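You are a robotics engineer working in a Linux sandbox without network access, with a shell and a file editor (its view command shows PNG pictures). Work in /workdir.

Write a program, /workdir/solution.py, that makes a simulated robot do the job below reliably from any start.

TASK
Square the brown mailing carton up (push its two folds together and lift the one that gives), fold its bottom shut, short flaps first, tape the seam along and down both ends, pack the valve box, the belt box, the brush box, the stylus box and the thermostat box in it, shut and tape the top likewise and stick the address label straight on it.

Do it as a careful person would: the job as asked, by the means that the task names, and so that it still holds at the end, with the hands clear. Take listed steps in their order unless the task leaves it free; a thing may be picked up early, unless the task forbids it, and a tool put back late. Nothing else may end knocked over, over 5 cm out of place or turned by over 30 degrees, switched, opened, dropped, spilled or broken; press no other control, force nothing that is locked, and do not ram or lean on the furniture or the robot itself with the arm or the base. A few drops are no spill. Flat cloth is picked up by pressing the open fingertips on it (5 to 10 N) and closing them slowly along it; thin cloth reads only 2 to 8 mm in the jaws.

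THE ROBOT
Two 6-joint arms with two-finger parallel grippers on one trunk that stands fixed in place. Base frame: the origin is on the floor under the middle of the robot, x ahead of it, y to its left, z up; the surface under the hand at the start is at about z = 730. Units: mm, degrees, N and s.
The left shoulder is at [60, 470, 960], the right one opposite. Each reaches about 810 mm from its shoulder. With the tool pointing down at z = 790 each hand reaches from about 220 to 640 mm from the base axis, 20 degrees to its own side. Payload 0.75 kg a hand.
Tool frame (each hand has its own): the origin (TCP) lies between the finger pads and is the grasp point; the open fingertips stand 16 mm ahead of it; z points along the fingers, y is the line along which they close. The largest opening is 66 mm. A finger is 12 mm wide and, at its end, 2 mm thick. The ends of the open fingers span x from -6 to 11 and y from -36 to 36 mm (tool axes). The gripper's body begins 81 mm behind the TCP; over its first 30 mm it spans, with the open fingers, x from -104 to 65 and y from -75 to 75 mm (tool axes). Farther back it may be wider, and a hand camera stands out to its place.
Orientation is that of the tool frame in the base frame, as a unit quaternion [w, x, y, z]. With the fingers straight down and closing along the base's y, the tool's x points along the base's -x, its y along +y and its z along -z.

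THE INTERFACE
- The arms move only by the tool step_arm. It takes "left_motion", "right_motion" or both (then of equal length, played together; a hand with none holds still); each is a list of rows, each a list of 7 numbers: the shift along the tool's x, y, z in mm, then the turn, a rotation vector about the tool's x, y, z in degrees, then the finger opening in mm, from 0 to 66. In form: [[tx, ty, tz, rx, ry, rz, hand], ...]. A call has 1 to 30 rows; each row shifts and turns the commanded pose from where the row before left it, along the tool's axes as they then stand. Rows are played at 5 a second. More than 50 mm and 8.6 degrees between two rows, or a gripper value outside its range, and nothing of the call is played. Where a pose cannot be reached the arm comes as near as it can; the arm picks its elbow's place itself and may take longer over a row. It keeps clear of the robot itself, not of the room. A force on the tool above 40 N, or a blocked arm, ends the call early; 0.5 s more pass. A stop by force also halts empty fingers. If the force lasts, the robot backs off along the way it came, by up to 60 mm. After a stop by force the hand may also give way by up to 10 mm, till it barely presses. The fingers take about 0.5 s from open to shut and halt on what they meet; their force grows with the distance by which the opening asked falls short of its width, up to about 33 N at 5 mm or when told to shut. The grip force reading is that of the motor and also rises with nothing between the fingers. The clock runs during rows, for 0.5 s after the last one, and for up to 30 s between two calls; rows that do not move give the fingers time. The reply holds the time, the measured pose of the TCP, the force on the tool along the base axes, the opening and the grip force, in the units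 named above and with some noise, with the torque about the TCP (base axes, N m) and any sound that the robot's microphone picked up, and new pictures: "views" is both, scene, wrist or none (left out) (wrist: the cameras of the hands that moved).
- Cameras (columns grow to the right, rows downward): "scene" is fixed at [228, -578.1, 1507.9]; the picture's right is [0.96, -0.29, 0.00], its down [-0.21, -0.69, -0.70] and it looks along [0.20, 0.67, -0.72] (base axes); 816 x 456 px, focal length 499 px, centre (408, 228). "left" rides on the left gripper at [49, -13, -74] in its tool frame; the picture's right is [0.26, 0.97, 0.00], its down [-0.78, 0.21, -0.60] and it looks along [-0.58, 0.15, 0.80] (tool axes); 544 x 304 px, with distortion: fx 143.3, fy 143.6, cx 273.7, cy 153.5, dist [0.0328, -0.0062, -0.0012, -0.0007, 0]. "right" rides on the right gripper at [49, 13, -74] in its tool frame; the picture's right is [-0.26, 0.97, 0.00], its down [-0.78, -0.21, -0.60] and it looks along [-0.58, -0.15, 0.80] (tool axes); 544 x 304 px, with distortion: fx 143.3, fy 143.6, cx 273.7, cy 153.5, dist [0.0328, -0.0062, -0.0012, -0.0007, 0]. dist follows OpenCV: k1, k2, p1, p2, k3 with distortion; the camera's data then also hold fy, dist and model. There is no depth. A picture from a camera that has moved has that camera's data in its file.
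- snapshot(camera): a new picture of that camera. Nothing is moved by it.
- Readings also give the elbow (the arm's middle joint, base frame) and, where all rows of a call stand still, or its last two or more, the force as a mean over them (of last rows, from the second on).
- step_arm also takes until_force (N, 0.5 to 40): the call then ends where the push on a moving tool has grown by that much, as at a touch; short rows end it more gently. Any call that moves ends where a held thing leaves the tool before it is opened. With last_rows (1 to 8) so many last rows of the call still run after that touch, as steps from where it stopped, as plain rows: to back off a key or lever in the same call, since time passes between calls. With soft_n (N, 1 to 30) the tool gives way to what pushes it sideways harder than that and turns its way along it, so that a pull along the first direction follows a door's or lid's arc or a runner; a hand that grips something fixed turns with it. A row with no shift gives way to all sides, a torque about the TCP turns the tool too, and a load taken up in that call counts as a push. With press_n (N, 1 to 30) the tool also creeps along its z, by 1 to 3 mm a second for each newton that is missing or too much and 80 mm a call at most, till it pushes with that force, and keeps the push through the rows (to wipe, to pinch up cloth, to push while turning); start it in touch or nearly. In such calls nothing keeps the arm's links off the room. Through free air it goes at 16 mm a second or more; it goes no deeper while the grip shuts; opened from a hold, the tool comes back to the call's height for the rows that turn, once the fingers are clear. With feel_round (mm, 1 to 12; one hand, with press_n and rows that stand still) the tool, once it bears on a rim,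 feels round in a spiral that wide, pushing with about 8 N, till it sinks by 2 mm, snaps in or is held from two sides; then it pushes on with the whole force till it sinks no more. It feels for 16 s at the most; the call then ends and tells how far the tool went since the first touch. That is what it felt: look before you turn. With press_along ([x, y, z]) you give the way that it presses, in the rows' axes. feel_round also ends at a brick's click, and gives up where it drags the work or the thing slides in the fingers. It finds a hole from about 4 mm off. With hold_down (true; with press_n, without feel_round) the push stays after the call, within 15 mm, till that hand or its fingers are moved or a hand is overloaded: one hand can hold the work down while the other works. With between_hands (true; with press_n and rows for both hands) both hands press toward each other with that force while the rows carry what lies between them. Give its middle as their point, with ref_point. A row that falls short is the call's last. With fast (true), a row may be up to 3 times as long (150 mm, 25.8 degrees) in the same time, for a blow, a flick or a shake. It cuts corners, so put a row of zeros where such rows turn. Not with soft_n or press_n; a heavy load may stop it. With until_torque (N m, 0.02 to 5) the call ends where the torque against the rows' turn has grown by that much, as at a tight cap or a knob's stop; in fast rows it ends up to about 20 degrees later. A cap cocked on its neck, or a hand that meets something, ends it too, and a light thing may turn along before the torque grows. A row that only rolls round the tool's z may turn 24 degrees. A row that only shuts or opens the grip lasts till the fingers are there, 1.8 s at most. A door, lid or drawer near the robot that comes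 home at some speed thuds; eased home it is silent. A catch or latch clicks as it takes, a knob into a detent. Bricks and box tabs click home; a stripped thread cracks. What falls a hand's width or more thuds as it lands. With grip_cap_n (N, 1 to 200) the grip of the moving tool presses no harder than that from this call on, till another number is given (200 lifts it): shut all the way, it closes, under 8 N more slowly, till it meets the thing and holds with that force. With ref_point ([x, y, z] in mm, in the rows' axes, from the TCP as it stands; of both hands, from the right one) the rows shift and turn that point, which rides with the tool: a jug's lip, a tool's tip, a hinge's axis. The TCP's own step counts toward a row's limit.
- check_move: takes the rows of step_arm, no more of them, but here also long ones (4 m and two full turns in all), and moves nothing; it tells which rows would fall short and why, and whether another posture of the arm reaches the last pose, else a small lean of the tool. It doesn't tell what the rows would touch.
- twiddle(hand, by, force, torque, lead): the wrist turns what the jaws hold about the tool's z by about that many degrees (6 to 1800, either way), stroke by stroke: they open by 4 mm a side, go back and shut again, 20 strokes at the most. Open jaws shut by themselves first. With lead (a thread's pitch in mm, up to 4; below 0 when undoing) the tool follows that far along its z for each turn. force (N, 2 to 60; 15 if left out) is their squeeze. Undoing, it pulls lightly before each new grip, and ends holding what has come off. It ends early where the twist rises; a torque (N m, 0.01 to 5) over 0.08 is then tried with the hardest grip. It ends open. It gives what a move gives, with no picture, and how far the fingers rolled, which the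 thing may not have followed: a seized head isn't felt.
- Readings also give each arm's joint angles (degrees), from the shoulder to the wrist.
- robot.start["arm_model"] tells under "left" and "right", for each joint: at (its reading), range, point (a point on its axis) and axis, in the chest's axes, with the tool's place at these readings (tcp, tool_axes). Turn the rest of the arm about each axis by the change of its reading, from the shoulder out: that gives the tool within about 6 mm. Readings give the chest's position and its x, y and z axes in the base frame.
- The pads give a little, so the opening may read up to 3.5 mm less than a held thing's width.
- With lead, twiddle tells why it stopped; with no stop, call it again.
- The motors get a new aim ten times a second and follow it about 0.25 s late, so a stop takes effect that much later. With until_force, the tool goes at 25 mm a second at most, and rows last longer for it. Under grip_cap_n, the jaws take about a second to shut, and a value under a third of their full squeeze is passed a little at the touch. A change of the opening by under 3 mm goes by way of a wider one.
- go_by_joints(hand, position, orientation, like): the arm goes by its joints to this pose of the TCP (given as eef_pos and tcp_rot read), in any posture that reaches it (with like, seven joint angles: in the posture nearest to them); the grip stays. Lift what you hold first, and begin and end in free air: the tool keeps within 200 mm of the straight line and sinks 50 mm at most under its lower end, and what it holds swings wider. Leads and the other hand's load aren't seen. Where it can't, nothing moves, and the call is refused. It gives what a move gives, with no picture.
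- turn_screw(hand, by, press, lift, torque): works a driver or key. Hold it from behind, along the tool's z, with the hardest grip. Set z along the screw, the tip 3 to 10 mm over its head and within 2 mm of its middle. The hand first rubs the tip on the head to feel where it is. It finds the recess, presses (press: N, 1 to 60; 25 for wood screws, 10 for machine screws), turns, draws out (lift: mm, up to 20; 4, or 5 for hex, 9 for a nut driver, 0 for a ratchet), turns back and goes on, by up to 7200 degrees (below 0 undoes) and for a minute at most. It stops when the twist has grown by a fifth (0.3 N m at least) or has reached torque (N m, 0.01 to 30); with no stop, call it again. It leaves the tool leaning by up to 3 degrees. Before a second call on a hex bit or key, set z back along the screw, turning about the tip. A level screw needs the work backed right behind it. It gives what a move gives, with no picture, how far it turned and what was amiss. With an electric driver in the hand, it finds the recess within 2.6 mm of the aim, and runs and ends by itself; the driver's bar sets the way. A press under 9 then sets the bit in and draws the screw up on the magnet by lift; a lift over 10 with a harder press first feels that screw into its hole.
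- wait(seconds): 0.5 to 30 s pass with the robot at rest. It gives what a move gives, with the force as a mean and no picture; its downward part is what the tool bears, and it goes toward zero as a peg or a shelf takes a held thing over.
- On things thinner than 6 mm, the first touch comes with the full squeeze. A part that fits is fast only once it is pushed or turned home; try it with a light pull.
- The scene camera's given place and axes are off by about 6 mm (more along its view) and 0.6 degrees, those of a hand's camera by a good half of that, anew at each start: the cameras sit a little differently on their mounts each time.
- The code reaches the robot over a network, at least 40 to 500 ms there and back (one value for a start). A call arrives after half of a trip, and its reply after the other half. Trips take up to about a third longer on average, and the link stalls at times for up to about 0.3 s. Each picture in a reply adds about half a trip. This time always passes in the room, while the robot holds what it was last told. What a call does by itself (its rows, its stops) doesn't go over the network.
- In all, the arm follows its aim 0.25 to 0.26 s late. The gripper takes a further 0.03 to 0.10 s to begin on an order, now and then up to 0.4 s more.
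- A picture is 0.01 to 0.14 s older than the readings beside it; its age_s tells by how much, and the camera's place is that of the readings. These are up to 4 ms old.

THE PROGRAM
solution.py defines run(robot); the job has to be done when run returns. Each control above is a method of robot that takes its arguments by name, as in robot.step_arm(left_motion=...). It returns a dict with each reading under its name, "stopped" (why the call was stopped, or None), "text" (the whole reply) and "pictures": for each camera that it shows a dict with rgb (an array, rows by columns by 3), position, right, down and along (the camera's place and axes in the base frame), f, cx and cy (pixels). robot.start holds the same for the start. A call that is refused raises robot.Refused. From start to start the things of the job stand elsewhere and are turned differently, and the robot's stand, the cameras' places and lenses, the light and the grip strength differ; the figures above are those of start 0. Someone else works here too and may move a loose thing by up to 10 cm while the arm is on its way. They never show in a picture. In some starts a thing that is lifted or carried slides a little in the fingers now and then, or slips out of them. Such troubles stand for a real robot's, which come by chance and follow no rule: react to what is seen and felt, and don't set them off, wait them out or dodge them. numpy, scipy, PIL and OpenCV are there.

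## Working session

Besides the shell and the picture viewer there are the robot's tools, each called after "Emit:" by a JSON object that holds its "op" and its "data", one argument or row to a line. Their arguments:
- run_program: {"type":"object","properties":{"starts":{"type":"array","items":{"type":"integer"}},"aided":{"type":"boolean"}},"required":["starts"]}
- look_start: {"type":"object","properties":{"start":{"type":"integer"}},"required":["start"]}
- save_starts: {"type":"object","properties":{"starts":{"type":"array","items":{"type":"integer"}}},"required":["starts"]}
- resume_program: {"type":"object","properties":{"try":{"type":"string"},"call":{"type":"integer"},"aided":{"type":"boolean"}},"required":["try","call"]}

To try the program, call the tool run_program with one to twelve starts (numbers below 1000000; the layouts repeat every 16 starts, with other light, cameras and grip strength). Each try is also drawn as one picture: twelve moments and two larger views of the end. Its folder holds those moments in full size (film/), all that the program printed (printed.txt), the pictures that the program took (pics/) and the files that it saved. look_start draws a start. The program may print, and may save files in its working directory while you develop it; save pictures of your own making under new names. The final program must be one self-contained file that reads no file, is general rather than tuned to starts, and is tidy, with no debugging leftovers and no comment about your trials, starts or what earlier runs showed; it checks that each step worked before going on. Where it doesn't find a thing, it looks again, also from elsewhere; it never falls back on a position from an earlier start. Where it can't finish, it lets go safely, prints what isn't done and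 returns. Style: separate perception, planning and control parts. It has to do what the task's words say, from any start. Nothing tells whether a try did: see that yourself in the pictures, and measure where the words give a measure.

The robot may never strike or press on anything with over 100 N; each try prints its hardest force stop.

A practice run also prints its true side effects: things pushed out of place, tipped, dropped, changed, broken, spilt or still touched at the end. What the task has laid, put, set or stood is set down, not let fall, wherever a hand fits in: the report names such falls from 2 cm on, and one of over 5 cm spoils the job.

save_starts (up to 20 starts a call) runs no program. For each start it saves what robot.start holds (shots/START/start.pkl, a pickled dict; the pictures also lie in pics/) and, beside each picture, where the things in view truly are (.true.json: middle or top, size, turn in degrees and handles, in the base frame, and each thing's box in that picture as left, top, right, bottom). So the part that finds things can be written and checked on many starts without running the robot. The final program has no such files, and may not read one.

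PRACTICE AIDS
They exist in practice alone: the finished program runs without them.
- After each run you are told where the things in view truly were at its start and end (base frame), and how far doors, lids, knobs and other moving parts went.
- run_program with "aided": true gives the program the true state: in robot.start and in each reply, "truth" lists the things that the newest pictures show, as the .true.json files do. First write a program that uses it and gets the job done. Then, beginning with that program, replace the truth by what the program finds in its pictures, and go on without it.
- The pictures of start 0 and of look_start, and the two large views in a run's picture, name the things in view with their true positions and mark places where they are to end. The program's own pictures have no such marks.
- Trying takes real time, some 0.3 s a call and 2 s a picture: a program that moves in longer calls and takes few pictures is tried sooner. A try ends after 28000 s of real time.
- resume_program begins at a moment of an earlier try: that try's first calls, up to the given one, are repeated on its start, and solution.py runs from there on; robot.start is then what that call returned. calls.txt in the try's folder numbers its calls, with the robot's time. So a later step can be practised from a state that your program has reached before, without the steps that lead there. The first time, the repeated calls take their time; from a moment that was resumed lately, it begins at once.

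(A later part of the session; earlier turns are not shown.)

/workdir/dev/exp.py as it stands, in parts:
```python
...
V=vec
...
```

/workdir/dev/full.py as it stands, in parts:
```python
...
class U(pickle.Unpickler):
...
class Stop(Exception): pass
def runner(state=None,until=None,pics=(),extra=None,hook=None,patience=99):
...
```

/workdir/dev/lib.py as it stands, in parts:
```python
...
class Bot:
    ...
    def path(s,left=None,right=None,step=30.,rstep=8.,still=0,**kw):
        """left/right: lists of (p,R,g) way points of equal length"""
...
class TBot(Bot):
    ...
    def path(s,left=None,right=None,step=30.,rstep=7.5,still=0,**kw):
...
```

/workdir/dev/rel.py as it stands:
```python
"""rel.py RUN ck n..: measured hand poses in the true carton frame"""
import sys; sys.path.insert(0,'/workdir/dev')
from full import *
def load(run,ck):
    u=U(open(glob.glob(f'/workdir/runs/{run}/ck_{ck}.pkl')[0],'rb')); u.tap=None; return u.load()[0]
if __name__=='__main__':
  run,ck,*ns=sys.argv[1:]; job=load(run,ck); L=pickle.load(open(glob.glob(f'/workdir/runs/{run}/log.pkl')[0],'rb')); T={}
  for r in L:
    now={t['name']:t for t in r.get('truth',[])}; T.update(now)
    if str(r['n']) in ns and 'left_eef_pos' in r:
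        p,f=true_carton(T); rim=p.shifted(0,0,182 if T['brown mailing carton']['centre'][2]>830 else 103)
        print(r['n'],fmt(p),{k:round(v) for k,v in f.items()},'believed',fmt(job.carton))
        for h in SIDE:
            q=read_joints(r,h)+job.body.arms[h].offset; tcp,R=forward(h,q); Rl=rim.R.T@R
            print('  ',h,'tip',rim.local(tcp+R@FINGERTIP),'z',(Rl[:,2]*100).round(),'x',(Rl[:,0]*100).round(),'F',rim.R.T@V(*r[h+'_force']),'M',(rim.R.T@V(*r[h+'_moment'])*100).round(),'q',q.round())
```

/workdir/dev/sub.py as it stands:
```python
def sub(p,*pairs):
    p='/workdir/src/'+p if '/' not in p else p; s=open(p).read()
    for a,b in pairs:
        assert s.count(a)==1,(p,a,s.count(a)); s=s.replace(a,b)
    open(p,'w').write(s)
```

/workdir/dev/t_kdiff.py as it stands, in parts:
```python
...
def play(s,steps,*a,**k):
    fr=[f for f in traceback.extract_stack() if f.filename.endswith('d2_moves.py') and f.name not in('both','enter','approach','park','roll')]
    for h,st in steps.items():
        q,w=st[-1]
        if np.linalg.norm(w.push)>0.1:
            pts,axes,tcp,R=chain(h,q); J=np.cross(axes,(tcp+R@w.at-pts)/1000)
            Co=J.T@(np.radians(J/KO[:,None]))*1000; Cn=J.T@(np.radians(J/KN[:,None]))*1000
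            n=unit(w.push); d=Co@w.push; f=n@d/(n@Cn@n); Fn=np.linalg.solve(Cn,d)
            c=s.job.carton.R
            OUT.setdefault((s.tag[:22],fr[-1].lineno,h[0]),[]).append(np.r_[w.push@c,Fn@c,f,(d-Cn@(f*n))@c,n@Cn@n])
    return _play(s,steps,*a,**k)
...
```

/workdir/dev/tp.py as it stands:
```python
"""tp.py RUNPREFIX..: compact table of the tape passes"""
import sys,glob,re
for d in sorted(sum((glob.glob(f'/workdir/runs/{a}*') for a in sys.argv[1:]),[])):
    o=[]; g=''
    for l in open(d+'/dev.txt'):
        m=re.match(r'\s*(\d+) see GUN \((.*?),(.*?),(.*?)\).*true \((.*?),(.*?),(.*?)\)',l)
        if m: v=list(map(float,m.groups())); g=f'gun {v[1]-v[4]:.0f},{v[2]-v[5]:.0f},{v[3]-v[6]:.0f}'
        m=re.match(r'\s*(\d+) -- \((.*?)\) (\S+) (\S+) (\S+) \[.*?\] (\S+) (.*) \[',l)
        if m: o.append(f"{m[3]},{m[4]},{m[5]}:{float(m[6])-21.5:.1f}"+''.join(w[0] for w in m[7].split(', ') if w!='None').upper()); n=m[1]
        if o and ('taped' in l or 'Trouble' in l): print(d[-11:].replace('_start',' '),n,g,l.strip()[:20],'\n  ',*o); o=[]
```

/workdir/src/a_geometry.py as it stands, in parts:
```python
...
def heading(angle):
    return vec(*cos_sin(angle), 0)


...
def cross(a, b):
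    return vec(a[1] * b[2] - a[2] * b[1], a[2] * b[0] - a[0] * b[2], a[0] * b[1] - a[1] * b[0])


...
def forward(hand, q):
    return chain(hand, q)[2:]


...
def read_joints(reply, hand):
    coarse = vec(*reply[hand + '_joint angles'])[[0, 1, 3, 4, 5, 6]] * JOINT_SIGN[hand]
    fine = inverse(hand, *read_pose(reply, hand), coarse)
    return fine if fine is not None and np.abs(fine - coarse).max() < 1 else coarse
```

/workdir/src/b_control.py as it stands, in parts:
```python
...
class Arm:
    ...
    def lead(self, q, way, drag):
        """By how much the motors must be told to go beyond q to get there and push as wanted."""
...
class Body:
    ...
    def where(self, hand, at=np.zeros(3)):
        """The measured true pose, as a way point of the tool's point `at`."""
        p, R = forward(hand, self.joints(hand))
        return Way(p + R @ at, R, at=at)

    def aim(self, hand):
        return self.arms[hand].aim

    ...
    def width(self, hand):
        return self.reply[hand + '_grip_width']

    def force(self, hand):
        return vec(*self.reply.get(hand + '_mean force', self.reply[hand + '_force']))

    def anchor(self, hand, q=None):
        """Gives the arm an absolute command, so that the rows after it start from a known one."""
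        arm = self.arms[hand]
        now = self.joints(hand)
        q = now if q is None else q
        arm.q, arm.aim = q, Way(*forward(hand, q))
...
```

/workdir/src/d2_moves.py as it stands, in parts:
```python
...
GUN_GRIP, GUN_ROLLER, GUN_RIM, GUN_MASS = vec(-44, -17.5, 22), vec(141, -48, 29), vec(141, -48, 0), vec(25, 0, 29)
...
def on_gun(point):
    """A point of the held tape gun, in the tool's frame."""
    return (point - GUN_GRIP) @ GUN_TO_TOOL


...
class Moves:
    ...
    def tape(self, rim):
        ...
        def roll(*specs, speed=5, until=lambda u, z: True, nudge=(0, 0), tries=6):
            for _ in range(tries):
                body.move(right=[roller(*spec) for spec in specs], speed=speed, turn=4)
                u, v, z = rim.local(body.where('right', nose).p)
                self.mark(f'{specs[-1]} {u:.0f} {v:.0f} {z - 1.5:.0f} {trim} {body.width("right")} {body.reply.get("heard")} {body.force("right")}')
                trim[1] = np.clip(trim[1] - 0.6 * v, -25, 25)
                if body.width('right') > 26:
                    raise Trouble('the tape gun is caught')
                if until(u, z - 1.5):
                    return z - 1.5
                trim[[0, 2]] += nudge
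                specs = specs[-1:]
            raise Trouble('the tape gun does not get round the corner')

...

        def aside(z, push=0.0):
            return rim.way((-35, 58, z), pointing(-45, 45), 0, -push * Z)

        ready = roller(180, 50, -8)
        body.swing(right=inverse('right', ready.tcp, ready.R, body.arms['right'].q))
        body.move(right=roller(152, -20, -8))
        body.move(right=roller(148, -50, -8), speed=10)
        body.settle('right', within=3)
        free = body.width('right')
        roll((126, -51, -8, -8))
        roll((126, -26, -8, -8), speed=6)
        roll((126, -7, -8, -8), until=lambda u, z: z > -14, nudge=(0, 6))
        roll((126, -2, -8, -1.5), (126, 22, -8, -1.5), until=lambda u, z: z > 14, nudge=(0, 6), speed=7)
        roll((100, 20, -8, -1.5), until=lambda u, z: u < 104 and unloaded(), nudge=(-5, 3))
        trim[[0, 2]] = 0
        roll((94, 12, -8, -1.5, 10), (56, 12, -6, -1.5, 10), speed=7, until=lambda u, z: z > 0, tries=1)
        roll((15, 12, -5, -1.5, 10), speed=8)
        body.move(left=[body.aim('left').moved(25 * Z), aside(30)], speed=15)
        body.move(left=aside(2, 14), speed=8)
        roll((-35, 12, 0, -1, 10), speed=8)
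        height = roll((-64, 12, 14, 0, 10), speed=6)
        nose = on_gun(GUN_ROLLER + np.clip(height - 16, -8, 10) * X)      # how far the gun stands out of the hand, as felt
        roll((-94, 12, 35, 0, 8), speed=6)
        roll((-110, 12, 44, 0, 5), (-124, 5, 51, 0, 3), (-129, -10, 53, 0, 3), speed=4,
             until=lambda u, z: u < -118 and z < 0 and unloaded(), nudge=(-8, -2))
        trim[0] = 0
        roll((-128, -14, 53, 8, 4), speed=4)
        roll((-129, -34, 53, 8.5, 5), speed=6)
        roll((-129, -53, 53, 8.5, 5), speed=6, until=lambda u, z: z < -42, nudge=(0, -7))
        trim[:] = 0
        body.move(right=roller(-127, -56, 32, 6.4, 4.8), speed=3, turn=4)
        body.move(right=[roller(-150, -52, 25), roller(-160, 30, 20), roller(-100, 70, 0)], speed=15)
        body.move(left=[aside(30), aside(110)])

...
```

View /workdir/viz/m.png

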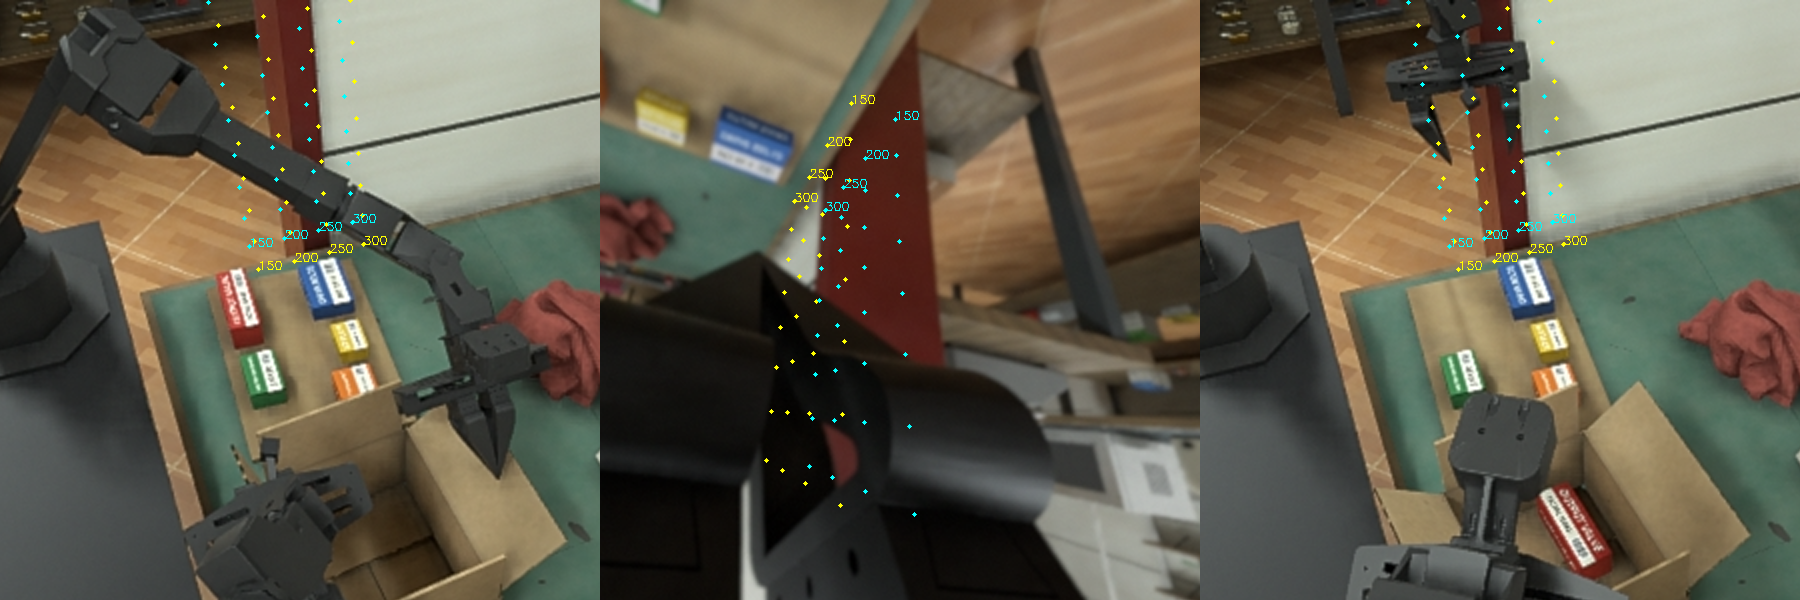

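```bash
cd /workdir/dev; python3 tp.py 065; cat tq.py; grep -n "(126, -51" ../runs/065_start25/dev.txt ../runs/064_start{2,4,9}/dev.txt | cut -c1-120
```

```text
065 19 217 gun -9,2,0 taped 1.00 
   101,2,-45:2.1 99,-1,-23:2.1R 98,-0,-3:2.2R 116,2,22:0.3 92,3,25:0.3 57,1,17:0.7R 14,1,17:0.7R -35,-1,18:0.7RR -61,3,20:0.2R -97,-1,14:0.4R -131,-3,-13:0.2R -112,1,-12:1.3R -110,-1,-33:1.9 -109,-0,-52:1.9
065 20 186 gun -4,10,0 taped 0.00 
   96,-0,-48:2.4 91,-2,-24:3.1R 90,-0,-6:3.2R 112,1,20:0.6 89,3,23:0.0 54,-1,9:2.1RR 14,-1,10:2.1R -37,-1,12:2.2R -68,4,19:0.8R -97,-2,10:0.8 -132,-5,-20:0.4R -106,5,-15:2.2 -102,2,-39:2.5 -102,2,-53:2.6
065 20 261 gun -2,11,1 taped 1.00 
   96,1,-44:2.6R 95,-2,-24:2.7R 92,-2,-4:2.8 112,0,20:0.5 90,1,21:0.1 55,-1,11:1.3RR 13,-0,11:1.3RR -36,1,12:1.3R -62,2,16:0.4R -94,-2,12:1.0R -132,-3,-16:0.1R -107,6,-10:2.2R -100,0,-37:2.7 -102,1,-51:2.7
065 21 248 gun -9,-6,-1 taped 1.00 
   106,-1,-47:1.4 104,-2,-24:1.8R 104,-0,-5:1.8R 115,0,20:0.1 94,2,20:0.1 62,3,17:0.1RR 20,2,17:0.2R -28,-1,18:0.2R -53,2,19:0.0R -89,-1,15:0.0R -129,-4,-13:0.0R -109,2,-10:1.6R -107,-0,-33:2.1R -107,-1,-52:2.1
065 21 505 gun -9,-6,-1 taped 0.11 
   103,-3,-46:1.7R 100,-1,-23:2.1SR 100,-1,-4:2.2R 115,1,21:0.1 92,2,22:0.1 57,7,19:0.1 14,3,20:0.1S -33,1,20:0.1 -58,1,22:0.1 -94,-4,14:0.1 -133,-7,-15:0.1 -113,1,-13:1.7R -110,0,-36:1.8 -110,0,-55:1.8
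065 22 184 gun -9,-8,-1 taped 1.00 
   102,-1,-47:1.9 99,-3,-25:2.2R 98,-1,-7:2.5R 116,2,20:0.8 91,2,24:0.2 58,2,17:1.1RR 16,1,17:1.1R -34,0,18:1.1R -59,2,21:0.4R -94,-4,14:0.3R -132,-4,-19:0.1R -110,2,-14:1.5R -107,0,-36:1.5R -107,-0,-55:1.5
065 24 242 gun -11,-6,-1 taped 0.00 
   96,-3,-46:2.7 92,-0,-23:3.1 91,-0,-4:3.2 116,2,22:0.9 89,1,24:0.1 52,-5,7:2.8RR 11,-1,8:2.8R -37,1,11:2.9RR -64,4,19:3.1R -105,-3,13:0.9 -132,-2,-17:0.5 -105,6,-13:2.8R -100,2,-37:3.1 -102,2,-52:3.3
065 24 319 gun -10,-5,-1 taped 0.00 
   93,-2,-44:3.2 92,-3,-23:3.3 91,-1,-3:3.3 113,1,22:0.3 90,2,24:0.6 54,-2,7:2.4RR 12,-0,8:2.4RR -37,1,11:2.4R -64,6,19:1.7R -100,-1,11:1.0 -133,-2,-15:0.6R -104,7,-11:2.6 -100,3,-34:2.5 -100,1,-53:2.5
065 24 395 gun -11,-6,-1 taped 0.00 
   96,-3,-48:3.2 93,-1,-23:3.4 92,0,-4:3.5 117,4,22:0.1 92,1,22:0.1 56,-3,6:2.8RR 15,-2,7:2.9RR -37,1,10:2.9RR -62,5,19:2.8R -99,-2,11:0.7R -130,-2,-16:0.5R -102,5,-13:2.5 -98,2,-35:2.7 -98,1,-53:2.7
065 25 188 gun -9,-4,-1 taped 1.00 
   98,-0,-48:2.5 95,-2,-24:2.6R 94,-2,-6:2.7R 114,2,21:0.2 88,2,22:0.2 53,2,16:0.4RR 13,1,16:0.4R -37,0,17:0.4RR -63,4,18:0.4R -97,-1,11:0.6R -134,-6,-18:0.1R -113,1,-15:1.5R -111,2,-37:1.5 -108,-1,-55:1.6
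065 28 218 gun -10,2,-1 taped 0.57 
   99,0,-47:2.4 97,-2,-26:2.6R 94,-0,-8:2.7R 113,2,18:0.6 87,4,23:0.3 57,3,16:1.0SR 14,0,16:1.0R -35,-1,17:1.1RR -61,1,19:0.4R -96,-3,9:1.2R -131,-5,-19:0.3R -107,3,-16:2.3R -104,0,-38:2.2 -105,0,-55:2.2
"""tq.py RUN from to: twist torque, grip force and true gun pose in the hand"""
from rel import *
run,a,b=sys.argv[1],*map(int,sys.argv[2:4]); job=load(run,1)
for r in pickle.load(open(glob.glob(f'/workdir/runs/{run}/log.pkl')[0],'rb')):
    now={t['name']:t for t in r.get('truth',[])}
    if a<=r['n']<=b and 'right_motion' in r.get('kw',{}):
        tcp,R=forward('right',read_joints(r,'right')+job.body.arms['right'].offset); o=''
        if 'red tape gun' in now:
            t=now['red tape gun']; h=(V(*t['handles'][0])-tcp)@R; c=(V(*t['centre'])-tcp)@R; d=c-h
            o=f'centre {c.round()} twist {bearing(d)+10.6:.0f} pivot {np.degrees(np.arctan2(d[2],d[0])):.0f}'
        print(r['n'],'w',r['right_grip_width'],'Fg',r['right_gripper_force'],'M',(V(*r['right_moment'])@R*100).round(),'F',(V(*r['right_force'])@R).round(),o,r.get('heard',''))
../runs/065_start25/dev.txt:37:  173 -- (126, -51, -8, -8) 98 -0 -48 [0. 0. 0.] 24.0 None [ 6.3 -1.7 -2.8]
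../runs/064_start2/dev.txt:43:  224 -- (126, -51, -8, -8) 102 -2 -46 [0. 0. 0.] 23.4 None [ 9.9  0.4 -7.4]
```

```bash
cd /workdir/dev; python3 tq.py 065_start25 150 200 | cut -c1-170; python3 - <<'E'
from rel import *
job=load('065_start25',6); arm=job.body.arms['right']
for r in pickle.load(open('/workdir/runs/065_start25/log.pkl','rb')):
    if r['n'] in (173,175,187): 
        q=read_joints(r,'right')+arm.offset; nose=on_gun(GUN_ROLLER); tcp,R=forward('right',q); u=heading(-57)
        w0=Way(tcp+R@nose,R,at=nose); w1=Way(tcp+R@nose,R,push=u,at=nose); d=arm.lead(q,w1,0*q)-arm.lead(q,w0,0*q); t1,R1=forward('right',q+d)
        print(r['n'],q,d*10,(t1+R1@nose-w0.p)@rz(-57))
E
```

```text
152 w 0.0 Fg 23.0 M [-5.  8. -3.] F [-2. -1. -2.]  
155 w 44.7 Fg 0.0 M [ 2. -6. -7.] F [-6. -1. -1.] centre [ 59. -12. 121.] twist 5 pivot 0 
156 w 44.7 Fg 0.1 M [-1. -4.  3.] F [ 2. -1. -2.] centre [ 61. -14.  52.] twist 4 pivot 0 
157 w 44.7 Fg 0.1 M [-6.  8.  2.] F [-5. -2. -1.] centre [ 59. -13.  51.] twist 5 pivot -0 
158 w 44.7 Fg 0.0 M [ 3.  8. -5.] F [-1. -0.  4.] centre [ 57. -16.  53.] twist 4 pivot -0 
160 w 44.7 Fg 0.1 M [  1. -10.   3.] F [ 1.  1. -2.] centre [ 56. -16.  -8.] twist 5 pivot 0 
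161 w 23.0 Fg 32.9 M [-21.  32.  12.] F [-3.  1. -4.] centre [ 57. -17.  -9.] twist 4 pivot -0 
162 w 21.8 Fg 33.5 M [-5. 11.  4.] F [ 1. -0.  0.] centre [ 49. -20.   1.] twist 0 pivot 4 
163 w 21.8 Fg 32.8 M [ 5. 10. 33.] F [9. 2. 1.] centre [ 50. -21.  -1.] twist -0 pivot 4 
164 w 21.8 Fg 33.3 M [-12.  -4.  21.] F [-1.  7.  1.] centre [ 51. -19.  -1.] twist 0 pivot 3 
165 w 21.8 Fg 33.4 M [ 7. -2. 27.] F [-1.  7. -1.] centre [ 40. -21.   0.] twist 0 pivot 3 
166 w 21.8 Fg 33.2 M [ 7. 22. -3.] F [ 2. -1.  3.] centre [ 52. -13.  -1.] twist 0 pivot 1 
167 w 21.8 Fg 33.6 M [ 3. 26. 20.] F [ 2. -1.  2.] centre [ 49. -12.  -0.] twist 0 pivot 2 
169 w 21.8 Fg 33.0 M [16. 10.  2.] F [0. 1. 1.] centre [ 47. -13.  -1.] twist 0 pivot 2 
170 w 21.8 Fg 33.2 M [ 2. 14.  8.] F [-0. -0.  1.] centre [ 48. -12.  -1.] twist -0 pivot 2 
171 w 21.8 Fg 33.1 M [ 0. 18.  9.] F [-0. -2.  0.] centre [ 48. -12.  -2.] twist 0 pivot 2 
172 w 21.8 Fg 32.8 M [ 5. 18. -3.] F [-1. -0.  1.] centre [ 48. -13.  -2.] twist -0 pivot 2 
173 w 24.0 Fg 32.7 M [   7.   19. -103.] F [ 1. -6.  4.] centre [ 47. -20.  -2.] twist -9 pivot 2 
174 w 24.1 Fg 33.1 M [  -1.  -23. -103.] F [ 8. -8. -0.] centre [ 47. -21.  -1.] twist -11 pivot 3 rip
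175 w 24.2 Fg 32.8 M [   4.  -24. -100.] F [10. -7.  1.] centre [ 46. -22.  -2.] twist -12 pivot 3 rip
176 w 21.7 Fg 33.4 M [ -4. -17.  -4.] F [ 9. -3.  2.] centre [ 53. -12.  -1.] twist -1 pivot 4 
177 w 21.7 Fg 33.2 M [ 1.  9. 13.] F [ 3. -2.  8.] centre [ 53. -12.  -1.] twist -1 pivot 4 
178 w 21.9 Fg 33.0 M [-8.  9. 60.] F [-9. -3. -4.] centre [52. -8. -6.] twist 3 pivot -0 rip, rip
179 w 21.9 Fg 32.8 M [-6.  8. 57.] F [-10.  -4.  -3.] centre [51. -8. -8.] twist 3 pivot -1 rip
182 w 21.9 Fg 33.0 M [-12.   8.  41.] F [-9. -5. -3.] centre [51. -6. -9.] twist 2 pivot -1 rip, rip
183 w 21.9 Fg 33.0 M [-15.  -1. -40.] F [-8. -6. -2.] centre [ 47. -10. -12.] twist -1 pivot -3 rip
184 w 22.1 Fg 33.0 M [ -8.  -9. -75.] F [-0. -9. -4.] centre [ 44. -13. -14.] twist -5 pivot -2 rip
185 w 21.6 Fg 32.7 M [-7.  7. 37.] F [10. -3. -7.] centre [ 45. -10. -15.] twist 0 pivot -0 rip
186 w 23.0 Fg 33.5 M [-12.  -1.  94.] F [ 6. -1. -8.] centre [ 47.  -6. -15.] twist 5 pivot -1 rip
187 w 23.0 Fg 32.5 M [-22.   3.  75.] F [-3.  3. -1.] centre [ 47.  -6. -15.] twist 6 pivot -1 
188 w 23.1 Fg 33.6 M [-22.   1.  82.] F [-3.  2.  0.] centre [ 48.  -5. -16.] twist 7 pivot -2 
189 w 23.3 Fg 32.8 M [14. -0. 65.] F [-7. 14.  6.] centre [ 49.  -3. -13.] twist 7 pivot -1 
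190 w 21.6 Fg 33.3 M [6. 0. 8.] F [3. 7. 9.] centre [54. -8. -5.] twist 1 pivot 5 snap
193 w 21.6 Fg 32.8 M [  1. -12.   4.] F [4. 0. 8.] centre [ 55. -10.   4.] twist 2 pivot 5 
195 w 21.6 Fg 33.2 M [ 6. -9.  5.] F [-5.  4.  0.] centre [ 49. -24.   2.] twist -0 pivot 6 
196 w 21.6 Fg 33.2 M [ 2. -2. 13.] F [-1.  5.  1.] centre [ 46. -20.   3.] twist 1 pivot 7 
197 w 21.6 Fg 32.7 M [ 2.  5. 28.] F [-1.  9.  1.] centre [ 57. -18.   2.] twist 0 pivot 6 
198 w 21.6 Fg 33.2 M [ 6. 16. 28.] F [1. 1. 0.] centre [ 56. -21.   2.] twist -0 pivot 7 
199 w 21.6 Fg 32.9 M [ -4.  10. -28.] F [-9.  1.  0.] centre [ 54. -21.   4.] twist -0 pivot 6 
200 w 21.6 Fg 32.9 M [ 30. -12.  12.] F [ 2. -1. -4.] centre [ 59. -22.  -8.] twist -1 pivot 0 
173 [ 33.9   9.7 124.1  -4.9 -43.9  17.4] [-3.7  0.   0.   0.1  0.2 -9.5] [ 6.2  0.7 -1.3]
175 [ 34.    4.3 121.1  -6.8 -35.   20.1] [-3.7  0.   0.  -0.5  0.3 -9.4] [ 6.1  0.7 -1.4]
187 [  87.7   45.8   66.9   74.8  -56.1 -118.6] [-3.6  0.1  0.5  0.1 -1.5 -7.1] [5.4 1.6 1.5]
```

```bash
cd /workdir/dev; cat gunlog.py; python3 gunlog.py 065_start25 171 190 | cut -c1-200;  python3 gunlog.py 064_start2 222 242 | cut -c1-200
```

```text
import sys; sys.path.insert(0,'/workdir/dev')
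from full import *
def show(run,a=0,b=9999):
    L=pickle.load(open(glob.glob(f'/workdir/runs/{run}/log.pkl')[0],'rb')); T={}
    for r in L:
        now={t['name']:t for t in r.get('truth',[])}; T.update(now)
        if a<=r['n']<=b and r.get('call')=='step_arm' and 'red tape gun' in now and 'brown mailing carton' in T:
            p,f=true_carton(T); rim=p.shifted(0,0,182 if T['brown mailing carton']['centre'][2]>830 else 103)
            t=now['red tape gun']; d=rim.R.T@(V(*t['handles'][0])-V(*t['centre'])); c=rim.local(V(*t['centre']))
            Ln=np.degrees(np.arctan2(-d[0],d[2]))-10.6; co,s=cos_sin(Ln); ro=V(c[0]+141*s-48*co,c[1]-1.5*d[1],c[2]-141*co-48*s)
            if ro[2]<120 and abs(ro[1])<150: print(r['n'],ro.round().astype(int),'lean %.0f side %.0f yaw %.0f'%(Ln,np.degrees(d[1]/np.linalg.norm(d)),t['yaw']-p.yaw),r['right_grip_width'],fmt(p),r.get('heard',''))
if __name__=='__main__': show(sys.argv[1],*map(int,sys.argv[2:]))
171 [149   4 -49] lean -8 side -2 yaw 164 21.8 (380,-29,-52.0) 
172 [147   2 -53] lean -8 side -2 yaw 166 21.8 (380,-29,-52.0) 
173 [126   5 -61] lean -4 side -2 yaw 151 24.0 (379,-29,-52.0) 
174 [127   6 -40] lean -4 side -2 yaw 154 24.1 (379,-29,-52.0) rip
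175 [131   3 -22] lean -3 side -2 yaw 151 24.2 (378,-27,-51.0) rip
176 [115   9  13] lean -9 side -4 yaw 155 21.7 (379,-27,-51.0) 
177 [90 10 14] lean -9 side -4 yaw 154 21.7 (378,-27,-51.0) 
178 [42 -3 13] lean -9 side -0 yaw 179 21.9 (378,-27,-51.0) rip, rip
179 [ 2 -6 14] lean -8 side 1 yaw 179 21.9 (378,-27,-51.0) rip
180 [ 1 -6 14] lean -8 side 1 yaw 179 21.9 (378,-27,-51.0) 
181 [ 0 -6 14] lean -8 side 1 yaw 179 21.9 (378,-27,-51.0) 
182 [-48  -7  13] lean -3 side 1 yaw 183 21.9 (378,-27,-51.0) rip, rip
183 [-61 -11  14] lean 15 side 3 yaw -6 21.9 (378,-27,-51.0) rip
184 [-85 -13  15] lean 38 side 4 yaw -5 22.1 (378,-27,-51.0) rip
185 [-136  -12  -22] lean 51 side 2 yaw -2 21.6 (379,-29,-52.0) rip
186 [-126   -8  -31] lean 50 side 5 yaw -5 23.0 (379,-27,-51.0) rip
187 [-125   -6  -54] lean 50 side 5 yaw -6 23.0 (379,-28,-51.0) 
188 [-125  -12  -75] lean 49 side 6 yaw -7 23.1 (379,-28,-51.0) 
189 [-142   -8  -70] lean 30 side 2 yaw -3 23.3 (379,-28,-51.0) 
190 [-108   17   61] lean -0 side -5 yaw 93 21.6 (379,-28,-51.0) snap
222 [152  -6 -59] lean -8 side 1 yaw 192 22.1 (395,-39,-54.0) 
223 [150  -7 -61] lean -8 side 1 yaw 192 22.1 (395,-39,-54.0) 
224 [128  -7 -66] lean -5 side 1 yaw 196 23.4 (395,-39,-54.0) 
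225 [127  -5 -46] lean -5 side 1 yaw 196 23.6 (395,-39,-54.0) rip
226 [129  -4 -27] lean -5 side 1 yaw 193 23.7 (395,-39,-54.0) rip
227 [127   9   4] lean -6 side -2 yaw 157 22.2 (395,-39,-54.0) 
228 [122  10   7] lean -6 side -3 yaw 149 21.7 (395,-39,-54.0) rip
229 [88  9 14] lean -9 side -4 yaw 157 21.6 (395,-39,-54.0) 
230 [35 -4 13] lean -13 side -0 yaw 178 22.7 (395,-39,-54.0) rip, rip
231 [-9 -6 13] lean -12 side 0 yaw 179 22.7 (395,-39,-54.0) rip
232 [-8 -6 13] lean -12 side 1 yaw 179 22.7 (395,-39,-54.0) 
233 [-7 -5 12] lean -11 side 0 yaw 179 22.7 (395,-39,-54.0) 
234 [-56  -6  13] lean -7 side 1 yaw 179 22.7 (395,-39,-54.0) rip, rip
235 [-70  -6  14] lean 15 side 0 yaw -1 21.5 (395,-39,-54.0) 
236 [-76  -6  14] lean 39 side 1 yaw -1 23.1 (395,-39,-54.0) rip
237 [-102   -4   15] lean 60 side 1 yaw -2 23.1 (396,-39,-54.0) rip
238 [-102   -6   16] lean 62 side 2 yaw -2 23.3 (396,-39,-54.0) 
239 [-65  -4  15] lean 67 side 5 yaw -5 23.3 (396,-39,-54.0) rip
240 [-57  -7  16] lean 71 side 5 yaw -6 24.5 (396,-39,-54.0) rip
241 [-51 -10  15] lean 76 side 6 yaw -6 25.5 (396,-39,-54.0) 
242 [-49 -10  15] lean 78 side 5 yaw -5 26.5 (396,-39,-54.0) 
```

```bash
cd /workdir/dev; cp -r ../src ../src_v3; PYTHONPATH=/workdir/dev python3 - <<'E'
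from sub import sub
sub('b_control.py',('''    def force(self, hand):
        return vec(*self.reply.get(hand + '_mean force', self.reply[hand + '_force']))
''','''    def force(self, hand):
        return vec(*self.reply.get(hand + '_mean force', self.reply[hand + '_force']))

    def twist(self, hand):
        """The size of the torque about the tool's z, in N m, less that of the load's weight."""
        R, (mass, centre) = self.aim(hand).R, self.arms[hand].load
        return abs((self.reply[hand + '_moment'] + cross(R @ centre, 9.81e-3 * mass * Z)) @ R[:, 2])
'''))
sub('d2_moves.py',
('''{body.width("right")} {body.reply.get("heard")} {body.force("right")}')''','''{body.width("right")} {body.reply.get("heard")} {body.force("right")} {body.twist("right"):.2f} {body.reply["right_gripper_force"]}')'''),
("if body.width('right') > 26:","if body.width('right') > 28.5:"),
('''        def aside(z, push=0.0):''','''        def pressing(twist):
            return lambda u, z: body.twist('right') > twist or body.width('right') > free + 4.3

        def aside(z, push=0.0):'''),
("roll((126, -51, -8, -8))","roll((126, -51, -8, -8), until=pressing(0.9), nudge=(-7, 0))"),
('''        roll((126, -2, -8, -1.5), (126, 22''','''        trim[0] = 0
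        roll((126, -2, -8, -1.5), (126, 22'''),
("roll((-128, -14, 53, 8, 4), speed=4)","roll((-128, -14, 53, 8, 4), speed=4, until=pressing(0.55), nudge=(7, 0))"),
)
E
cat >> full.py <<'E'
def by_clock(*options):
    def pick(robot):
        def t(o):
            u=U(open(glob.glob(f'/workdir/runs/{o[0]}*/ck_{o[1]}.pkl')[0],'rb')); u.tap=None; r=u.load()[0].body.reply
            return abs(r['clock']-robot.start['clock'])+np.abs(V(*r['left_eef_pos'])-robot.start.get('left_eef_pos',r['left_eef_pos'])).sum()
        return min(options,key=t)
    return pick
E
sed -i 's/(\.\*) \\\[.,l)/(.*) \\[.*\\] ?(\\S*)'"'"',l)/; s/{float(m\[6\])-21.5:.1f}"/{float(m[6])-21.5:.1f}\/{m[8]}"/' tp.py; grep -n "m=re.match" tp.py
grep -h "STEP 6" ../runs/065_start{18,24,20}/dev.txt
python3 - <<'E'
from rel import *
job=load('065_start25',6); job.body.arms['right'].load=(0.45,on_gun(GUN_MASS))
for r in pickle.load(open('/workdir/runs/065_start25/log.pkl','rb')):
    if 171<=r['n']<=190 and 'right_moment' in r:
        job.body.reply=r; job.body.arms['right'].aim=job.body.where('right'); print(r['n'],'%.2f'%job.body.twist('right'),end='; ')
E
cat > ../solution.py <<'E'
import sys; sys.path.insert(0,'/workdir/dev')
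from full import *
def hook(job,k):
    if k in (7,18): raise Stop()
run=runner(state=by_clock(('065_start21',17),('065_start24',6),('065_start18',6)),pics=('held',),patience=0,hook=hook)
E
```

```text
6:        m=re.match(r'\s*(\d+) see GUN \((.*?),(.*?),(.*?)\).*true \((.*?),(.*?),(.*?)\)',l)
8:        m=re.match(r'\s*(\d+) -- \((.*?)\) (\S+) (\S+) (\S+) \[.*?\] (\S+) (.*) \[.*\] ?(\S*)',l)
STEP 6 tape the bottom call 118 t=263
STEP 6 tape the bottom call 163 t=336
STEP 6 tape the bottom call 194 t=379
STEP 6 tape the bottom call 226 t=425
STEP 6 tape the bottom call 185 t=379
STEP 6 tape the bottom call 276 t=565
STEP 6 tape the bottom call 353 t=724
STEP 6 tape the bottom call 131 t=270
STEP 6 tape the bottom call 218 t=422
171 0.06; 172 0.06; 173 1.03; 174 1.03; 175 1.00; 176 0.06; 177 0.11; 178 0.55; 179 0.52; 180 0.51; 181 0.52; 182 0.34; 183 0.55; 184 0.98; 185 0.09; 186 0.64; 187 0.46; 188 0.52; 189 0.40; 190 0.00; 
```

Emit:
{"op": "resume_program", "data": {
  "try": "065_start24",
  "call": 185,
  "aided": true
}}

```text
start 24: the program ran to its end; ended at 351 s after 7 calls; force stops 1, the hardest at 42 N; side effects: none; picture: runs/066_start24/film.png
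truly, at the start (base frame, mm): brown mailing carton middle [406.0, 18.0, 732.0], turned -87.0 degrees; valve box middle [535.0, 421.0, 758.0], turned 2.0 degrees; brown mailing carton inside top [362.0, 16.0, 813.0], turned -87.0 degrees; belt box middle [549.0, 306.0, 751.0], turned 2.0 degrees; brush box middle [412.0, 413.0, 753.0], turned 2.0 degrees; stylus box middle [449.0, 297.0, 750.0], turned 2.0 degrees; thermostat box middle [365.0, 309.0, 755.0], turned 2.0 degrees; address label middle [597.0, -277.0, 805.0], turned -92.0 degrees; order board middle [459.0, 353.0, 734.0], turned -88.0 degrees; brown mailing carton front bottom flap middle [315.0, 13.0, 732.0], turned to 0.0 degrees (shut 90.0, open 0.0); brown mailing carton left bottom flap middle [317.0, 43.0, 738.0], turned to 0.0 degrees (shut 90.0, open 0.0); brown mailing carton back bottom flap middle [325.0, -147.0, 741.0], turned to 0.0 degrees (shut 90.0, open 0.0); brown mailing carton right bottom flap middle [330.0, -177.0, 735.0], turned to -0.0 degrees (shut 90.0, open 0.0); brown mailing carton left wall middle [404.0, 48.0, 738.0], turned to 2.0 degrees (shut 90.0, open 0.0); brown mailing carton back wall middle [416.0, -141.0, 741.0], turned to 178.0 degrees (shut 90.0, open 0.0); brown mailing carton right wall middle [418.0, -171.0, 735.0], turned to 2.0 degrees (shut 90.0, open 0.0)
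truly, at the end (base frame, mm): brown mailing carton middle [373.0, 77.0, 732.0], turned -85.0 degrees; valve box middle [535.0, 421.0, 758.0], turned 2.0 degrees; brown mailing carton inside top [329.0, 73.0, 814.0], turned -85.0 degrees; belt box middle [549.0, 306.0, 751.0], turned 2.0 degrees; brush box middle [412.0, 413.0, 753.0], turned 2.0 degrees; stylus box middle [449.0, 297.0, 750.0], turned 2.0 degrees; thermostat box middle [365.0, 309.0, 755.0], turned 2.0 degrees; address label middle [597.0, -277.0, 805.0], turned -92.0 degrees; brown mailing carton left wall middle [370.0, 107.0, 739.0], turned to 2.0 degrees (shut 90.0, open 0.0); brown mailing carton left bottom flap middle [283.0, 99.0, 738.0], turned to 0.8 degrees (shut 90.0, open 0.0); brown mailing carton left top flap middle [457.0, 114.0, 739.0], turned to -0.4 degrees (shut 90.0, open 0.0); brown mailing carton front bottom flap middle [282.0, 69.0, 732.0], turned to -0.4 degrees (shut 90.0, open 0.0); brown mailing carton front top flap middle [464.0, 84.0, 732.0], turned to 0.7 degrees (shut 90.0, open 0.0); order board middle [459.0, 353.0, 734.0], turned -88.0 degrees; brown mailing carton back wall middle [387.0, -83.0, 741.0], turned to 178.0 degrees (shut 90.0, open 0.0); brown mailing carton back bottom flap middle [296.0, -91.0, 741.0], turned to 0.3 degrees (shut 90.0, open 0.0)
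truly, parts that move: brown mailing carton front bottom flap turns from 90 (shut) to 0 (open) degrees: 0 at the start, -0.4 to 0.2 on the way, -0.4 at the end; brown mailing carton left bottom flap turns from 90 (shut) to 0 (open) degrees: 0 at the start, 0 to 0.8 on the way, 0.8 at the end; brown mailing carton back bottom flap turns from 90 (shut) to 0 (open) degrees: 0 at the start, 0 to 0.5 on the way, 0.3 at the end; brown mailing carton right bottom flap turns from 90 (shut) to 0 (open) degrees: -0 at the start, -0.1 to 0.1 on the way, 0.1 at the end; brown mailing carton left wall turns from 90 (shut) to 0 (open) degrees: 2 at the start, 2 to 2.1 on the way, 2 at the end; brown mailing carton back wall turns from 90 (shut) to 0 (open) degrees: 178 at the start, 177.9 to 178 on the way, 178 at the end; brown mailing carton right wall turns from 90 (shut) to 0 (open) degrees: 2 at the start, 2 to 2.1 on the way, 2 at the end; brown mailing carton left top flap turns from 90 (shut) to 0 (open) degrees: 0 at the start, -0.4 to 0.2 on the way, -0.4 at the end
trouble 191 stopped in row 3 (right hand): the arm was blocked; the commanded pose is now the measured
```

Emit:
{"op": "resume_program", "data": {
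  "try": "065_start18",
  "call": 118,
  "aided": true
}}

```text
start 18: the program ran to its end; ended at 301 s after 22 calls; force stops 0; side effects: none; picture: runs/067_start18/film.png
truly, at the start (base frame, mm): brown mailing carton middle [327.0, -16.0, 732.0], turned -93.0 degrees; valve box middle [292.0, 283.0, 758.0], turned 178.0 degrees; brown mailing carton inside top [283.0, -14.0, 813.0], turned -93.0 degrees; belt box middle [287.0, 400.0, 751.0], turned 178.0 degrees; brush box middle [415.0, 282.0, 753.0], turned 178.0 degrees; stylus box middle [387.0, 400.0, 750.0], turned 178.0 degrees; thermostat box middle [471.0, 382.0, 755.0], turned 178.0 degrees; address label middle [509.0, -280.0, 805.0], turned -90.0 degrees; brown mailing carton left wall middle [329.0, 14.0, 738.0], turned to 2.0 degrees (shut 90.0, open 0.0); brown mailing carton left bottom flap middle [241.0, 18.0, 738.0], turned to 0.0 degrees (shut 90.0, open 0.0); brown mailing carton front bottom flap middle [236.0, -11.0, 732.0], turned to 0.0 degrees (shut 90.0, open 0.0); brown mailing carton left top flap middle [416.0, 9.0, 738.0], turned to 0.0 degrees (shut 90.0, open 0.0); brown mailing carton back wall middle [318.0, -176.0, 741.0], turned to 178.0 degrees (shut 90.0, open 0.0); brown mailing carton back bottom flap middle [227.0, -171.0, 741.0], turned to 0.0 degrees (shut 90.0, open 0.0); order board middle [373.0, 346.0, 734.0], turned 88.0 degrees; brown mailing carton front top flap middle [418.0, -22.0, 732.0], turned to 0.0 degrees (shut 90.0, open 0.0)
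truly, at the end (base frame, mm): brown mailing carton middle [331.0, 124.0, 732.0], turned -95.0 degrees; valve box middle [292.0, 283.0, 758.0], turned 178.0 degrees; brown mailing carton inside top [287.0, 128.0, 813.0], turned -95.0 degrees; belt box middle [287.0, 400.0, 751.0], turned 178.0 degrees; brush box middle [415.0, 282.0, 753.0], turned 178.0 degrees; stylus box middle [387.0, 401.0, 750.0], turned 178.0 degrees; thermostat box middle [471.0, 382.0, 755.0], turned 178.0 degrees; address label middle [509.0, -280.0, 805.0], turned -90.0 degrees; brown mailing carton back bottom flap middle [230.0, 7.0, 835.0], turned to 0.0 degrees (shut 90.0, open 0.0); brown mailing carton left bottom flap middle [248.0, 179.0, 785.0], turned to 0.5 degrees (shut 90.0, open 0.0); brown mailing carton back wall middle [321.0, 0.0, 835.0], turned to 141.4 degrees (shut 90.0, open 0.0); brown mailing carton left wall middle [335.0, 173.0, 785.0], turned to 38.6 degrees (shut 90.0, open 0.0); brown mailing carton right bottom flap middle [230.0, -42.0, 782.0], turned to 0.2 degrees (shut 90.0, open 0.0); brown mailing carton right wall middle [317.0, -49.0, 782.0], turned to 38.6 degrees (shut 90.0, open 0.0); brown mailing carton back top flap middle [412.0, -8.0, 835.0], turned to 0.0 degrees (shut 90.0, open 0.0); brown mailing carton front bottom flap middle [240.0, 131.0, 732.0], turned to 0.1 degrees (shut 90.0, open 0.0)
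truly, parts that move: brown mailing carton left wall turns from 90 (shut) to 0 (open) degrees: 2 at the start, 2 to 94.2 on the way, 38.6 at the end; brown mailing carton left bottom flap turns from 90 (shut) to 0 (open) degrees: 0 at the start, 0 to 0.5 on the way, 0.5 at the end; brown mailing carton front bottom flap turns from 90 (shut) to 0 (open) degrees: 0 at the start, 0 to 0.2 on the way, 0.1 at the end; brown mailing carton left top flap turns from 90 (shut) to 0 (open) degrees: 0 at the start, 0 to 0 on the way, 0 at the end; brown mailing carton back wall turns from 90 (shut) to 0 (open) degrees: 178 at the start, 85.8 to 178 on the way, 141.4 at the end; brown mailing carton back bottom flap turns from 90 (shut) to 0 (open) degrees: 0 at the start, 0 to 0 on the way, 0 at the end; brown mailing carton front top flap turns from 90 (shut) to 0 (open) degrees: 0 at the start, 0 to 0.1 on the way, 0.1 at the end; brown mailing carton back top flap turns from 90 (shut) to 0 (open) degrees: 0 at the start, 0 to 0 on the way, 0 at the end
trouble 139 the carton is not to be seen as it should be
```

Emit:
{"op": "resume_program", "data": {
  "try": "065_start21",
  "call": 446,
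  "aided": true
}}

```text
start 21: the program ran to its end; ended at 650 s after 26 calls; force stops 6, the hardest at 88 N; side effects: none; picture: runs/068_start21/film.png
truly, at the start (base frame, mm): brown mailing carton middle [367.0, -19.0, 732.0], turned -81.0 degrees; valve box middle [282.0, 302.0, 758.0], turned 172.0 degrees; brown mailing carton inside top [323.0, -25.0, 813.0], turned -81.0 degrees; belt box middle [288.0, 419.0, 751.0], turned 172.0 degrees; brush box middle [404.0, 289.0, 753.0], turned 172.0 degrees; stylus box middle [388.0, 410.0, 750.0], turned 172.0 degrees; thermostat box middle [469.0, 383.0, 755.0], turned 172.0 degrees; address label middle [559.0, -330.0, 805.0], turned -90.0 degrees; order board middle [368.0, 357.0, 734.0], turned 82.0 degrees; brown mailing carton left bottom flap middle [276.0, -2.0, 738.0], turned to 0.0 degrees (shut 90.0, open 0.0); brown mailing carton front bottom flap middle [277.0, -32.0, 732.0], turned to 0.0 degrees (shut 90.0, open 0.0); brown mailing carton left wall middle [363.0, 11.0, 738.0], turned to 2.0 degrees (shut 90.0, open 0.0); brown mailing carton back bottom flap middle [301.0, -190.0, 741.0], turned to 0.0 degrees (shut 90.0, open 0.0); brown mailing carton back wall middle [391.0, -177.0, 741.0], turned to 178.0 degrees (shut 90.0, open 0.0); brown mailing carton left top flap middle [449.0, 24.0, 738.0], turned to 0.0 degrees (shut 90.0, open 0.0); brown mailing carton front top flap middle [457.0, -5.0, 732.0], turned to 0.0 degrees (shut 90.0, open 0.0)
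truly, at the end (base frame, mm): brown mailing carton middle [439.0, -6.0, 732.0], turned -87.0 degrees; valve box middle [282.0, 302.0, 758.0], turned 172.0 degrees; brown mailing carton inside top [394.0, -9.0, 813.0], turned -87.0 degrees; belt box middle [288.0, 419.0, 751.0], turned 172.0 degrees; brush box middle [404.0, 289.0, 753.0], turned 172.0 degrees; stylus box middle [388.0, 410.0, 750.0], turned 172.0 degrees; thermostat box middle [469.0, 383.0, 755.0], turned 172.0 degrees; address label middle [559.0, -330.0, 805.0], turned -90.0 degrees; brown mailing carton back bottom flap middle [356.0, -171.0, 741.0], turned to 0.4 degrees (shut 90.0, open 0.0); brown mailing carton back wall middle [448.0, -166.0, 741.0], turned to 178.0 degrees (shut 90.0, open 0.0); brown mailing carton left bottom flap middle [350.0, 19.0, 738.0], turned to 0.2 degrees (shut 90.0, open 0.0); brown mailing carton front bottom flap middle [348.0, -11.0, 732.0], turned to 0.1 degrees (shut 90.0, open 0.0); order board middle [368.0, 357.0, 734.0], turned 82.0 degrees
truly, parts that move: brown mailing carton left bottom flap turns from 90 (shut) to 0 (open) degrees: 0 at the start, 0 to 0.3 on the way, 0.2 at the end; brown mailing carton front bottom flap turns from 90 (shut) to 0 (open) degrees: 0 at the start, 0 to 0.1 on the way, 0.1 at the end; brown mailing carton left wall turns from 90 (shut) to 0 (open) degrees: 2 at the start, 2 to 2.1 on the way, 2 at the end; brown mailing carton back bottom flap turns from 90 (shut) to 0 (open) degrees: 0 at the start, 0 to 0.4 on the way, 0.4 at the end; brown mailing carton back wall turns from 90 (shut) to 0 (open) degrees: 178 at the start, 177.9 to 178 on the way, 178 at the end; brown mailing carton left top flap turns from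 90 (shut) to 0 (open) degrees: 0 at the start, 0 to 0.3 on the way, 0.2 at the end; brown mailing carton front top flap turns from 90 (shut) to 0 (open) degrees: 0 at the start, 0 to 0.1 on the way, 0.1 at the end; brown mailing carton back top flap turns from 90 (shut) to 0 (open) degrees: 0 at the start, -0.1 to 0 on the way, -0.1 at the end
trouble 471 the carton is not to be seen as it should be
```

```bash
cd /workdir/dev; ls ../runs | tail -4; python3 tp.py 066 067 068
```

```text
065_start28
066_start24
067_start18
068_start21
```

```bash
cd /workdir/runs; ls -la 067_start18 | head -30; ls -la 065_start18 | grep -v "jpg\|ck_"; wc -l 065_start18/calls.txt 067_start18/calls.txt; paste <(sed -n '1,4p;40,64p;112,122p' 065_start18/calls.txt | cut -c1-70) <(sed -n '1,4p;40,64p;112,122p' 067_start18/calls.txt | cut -c1-70)
```

```text
total 3000
drwxr-xr-x   4 agent agent    4096 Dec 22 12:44 .
drwxr-xr-x 119 agent agent    4096 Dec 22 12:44 ..
-rw-r--r--   1 agent agent    2705 Jan  1  1970 calls.txt
-rw-r--r--   1 agent agent    9824 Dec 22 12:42 ck_6.pkl
-rw-r--r--   1 agent agent     508 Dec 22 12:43 dev.txt
drwxr-xr-x   2 agent agent    4096 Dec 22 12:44 film
-rw-r--r--   1 agent agent 1606206 Jan  1  1970 film.png
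-rw-r--r--   1 agent agent 1127677 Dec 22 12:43 log.pkl
-rw-r--r--   1 agent agent   94710 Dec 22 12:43 o131.jpg
-rw-r--r--   1 agent agent   91698 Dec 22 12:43 o135.jpg
-rw-r--r--   1 agent agent   92709 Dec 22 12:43 o139.jpg
drwxr-xr-x   2 agent agent    4096 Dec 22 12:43 pics
-rw-r--r--   1 agent agent      57 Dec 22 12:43 printed.txt
-rw-r--r--   1 agent agent     234 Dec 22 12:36 solution.py
total 6364
drwxr-xr-x   2 agent agent    4096 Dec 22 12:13 .
drwxr-xr-x 119 agent agent    4096 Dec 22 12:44 ..
-rw-r--r--   1 agent agent    5038 Jan  1  1970 calls.txt
-rw-r--r--   1 agent agent    5326 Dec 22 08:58 dev.txt
-rw-r--r--   1 agent agent 1555561 Jan  1  1970 film.png
-rw-r--r--   1 agent agent     193 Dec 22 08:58 printed.txt
-rw-r--r--   1 agent agent     130 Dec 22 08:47 solution.py
-rw-r--r--   1 agent agent  518585 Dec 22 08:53 v106_scenelong.png
-rw-r--r--   1 agent agent  518177 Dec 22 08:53 v111_scenelong.png
-rw-r--r--   1 agent agent  513370 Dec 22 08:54 v136_sceneheld.png
-rw-r--r--   1 agent agent  513099 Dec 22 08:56 v171_sceneheld.png
-rw-r--r--   1 agent agent  512961 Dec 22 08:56 v203_sceneheld.png
-rw-r--r--   1 agent agent  512940 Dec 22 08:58 v234_sceneheld.png
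 252 065_start18/calls.txt
 140 067_start18/calls.txt
 392 total
1 0.8 s go_by_joints	1 0.8 s go_by_joints
2 1.8 s go_by_joints	2 1.8 s go_by_joints
3 7.0 s step_arm	3 7.0 s step_arm
4 8.2 s wait	4 8.1 s wait
40 74.3 s step_arm	40 73.1 s step_arm
41 76.0 s step_arm	41 74.9 s step_arm
42 76.9 s step_arm	42 75.8 s step_arm
43 77.9 s step_arm	43 76.6 s step_arm
44 78.1 s snapshot	44 76.8 s snapshot
45 78.4 s snapshot	45 77.2 s snapshot
46 80.5 s step_arm	46 79.2 s step_arm
47 82.6 s step_arm	47 81.4 s step_arm
48 85.2 s step_arm	48 83.8 s step_arm
49 91.9 s step_arm	49 90.8 s step_arm
50 93.5 s step_arm	50 92.0 s step_arm
51 94.4 s step_arm	51 92.9 s step_arm
52 96.9 s step_arm	52 95.5 s step_arm
53 101.1 s step_arm	53 99.6 s step_arm
54 107.8 s wait	54 106.2 s wait
55 113.2 s step_arm	55 111.4 s step_arm
56 115.3 s step_arm	56 113.6 s step_arm
57 117.8 s step_arm	57 115.9 s step_arm
58 119.0 s wait	58 117.2 s wait
59 119.2 s snapshot	59 117.4 s snapshot
60 119.5 s snapshot	60 117.7 s snapshot
61 124.0 s step_arm	61 122.4 s step_arm
62 125.9 s step_arm	62 124.1 s step_arm
63 128.0 s step_arm	63 126.3 s step_arm
64 133.6 s step_arm	64 131.8 s step_arm
112 254.1 s wait	112 251.1 s wait
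113 255.8 s step_arm	113 252.9 s step_arm
114 257.2 s step_arm	114 254.3 s step_arm
115 262.1 s step_arm	115 259.3 s step_arm
116 263.4 s wait	116 260.4 s wait
117 263.6 s snapshot	117 260.6 s snapshot
118 263.9 s snapshot	118 260.9 s snapshot
119 269.1 s step_arm	119 266.0 s step_arm
120 270.7 s step_arm	120 267.4 s step_arm
121 272.2 s step_arm	121 269.0 s step_arm
122 274.2 s step_arm	122 270.9 s step_arm
```

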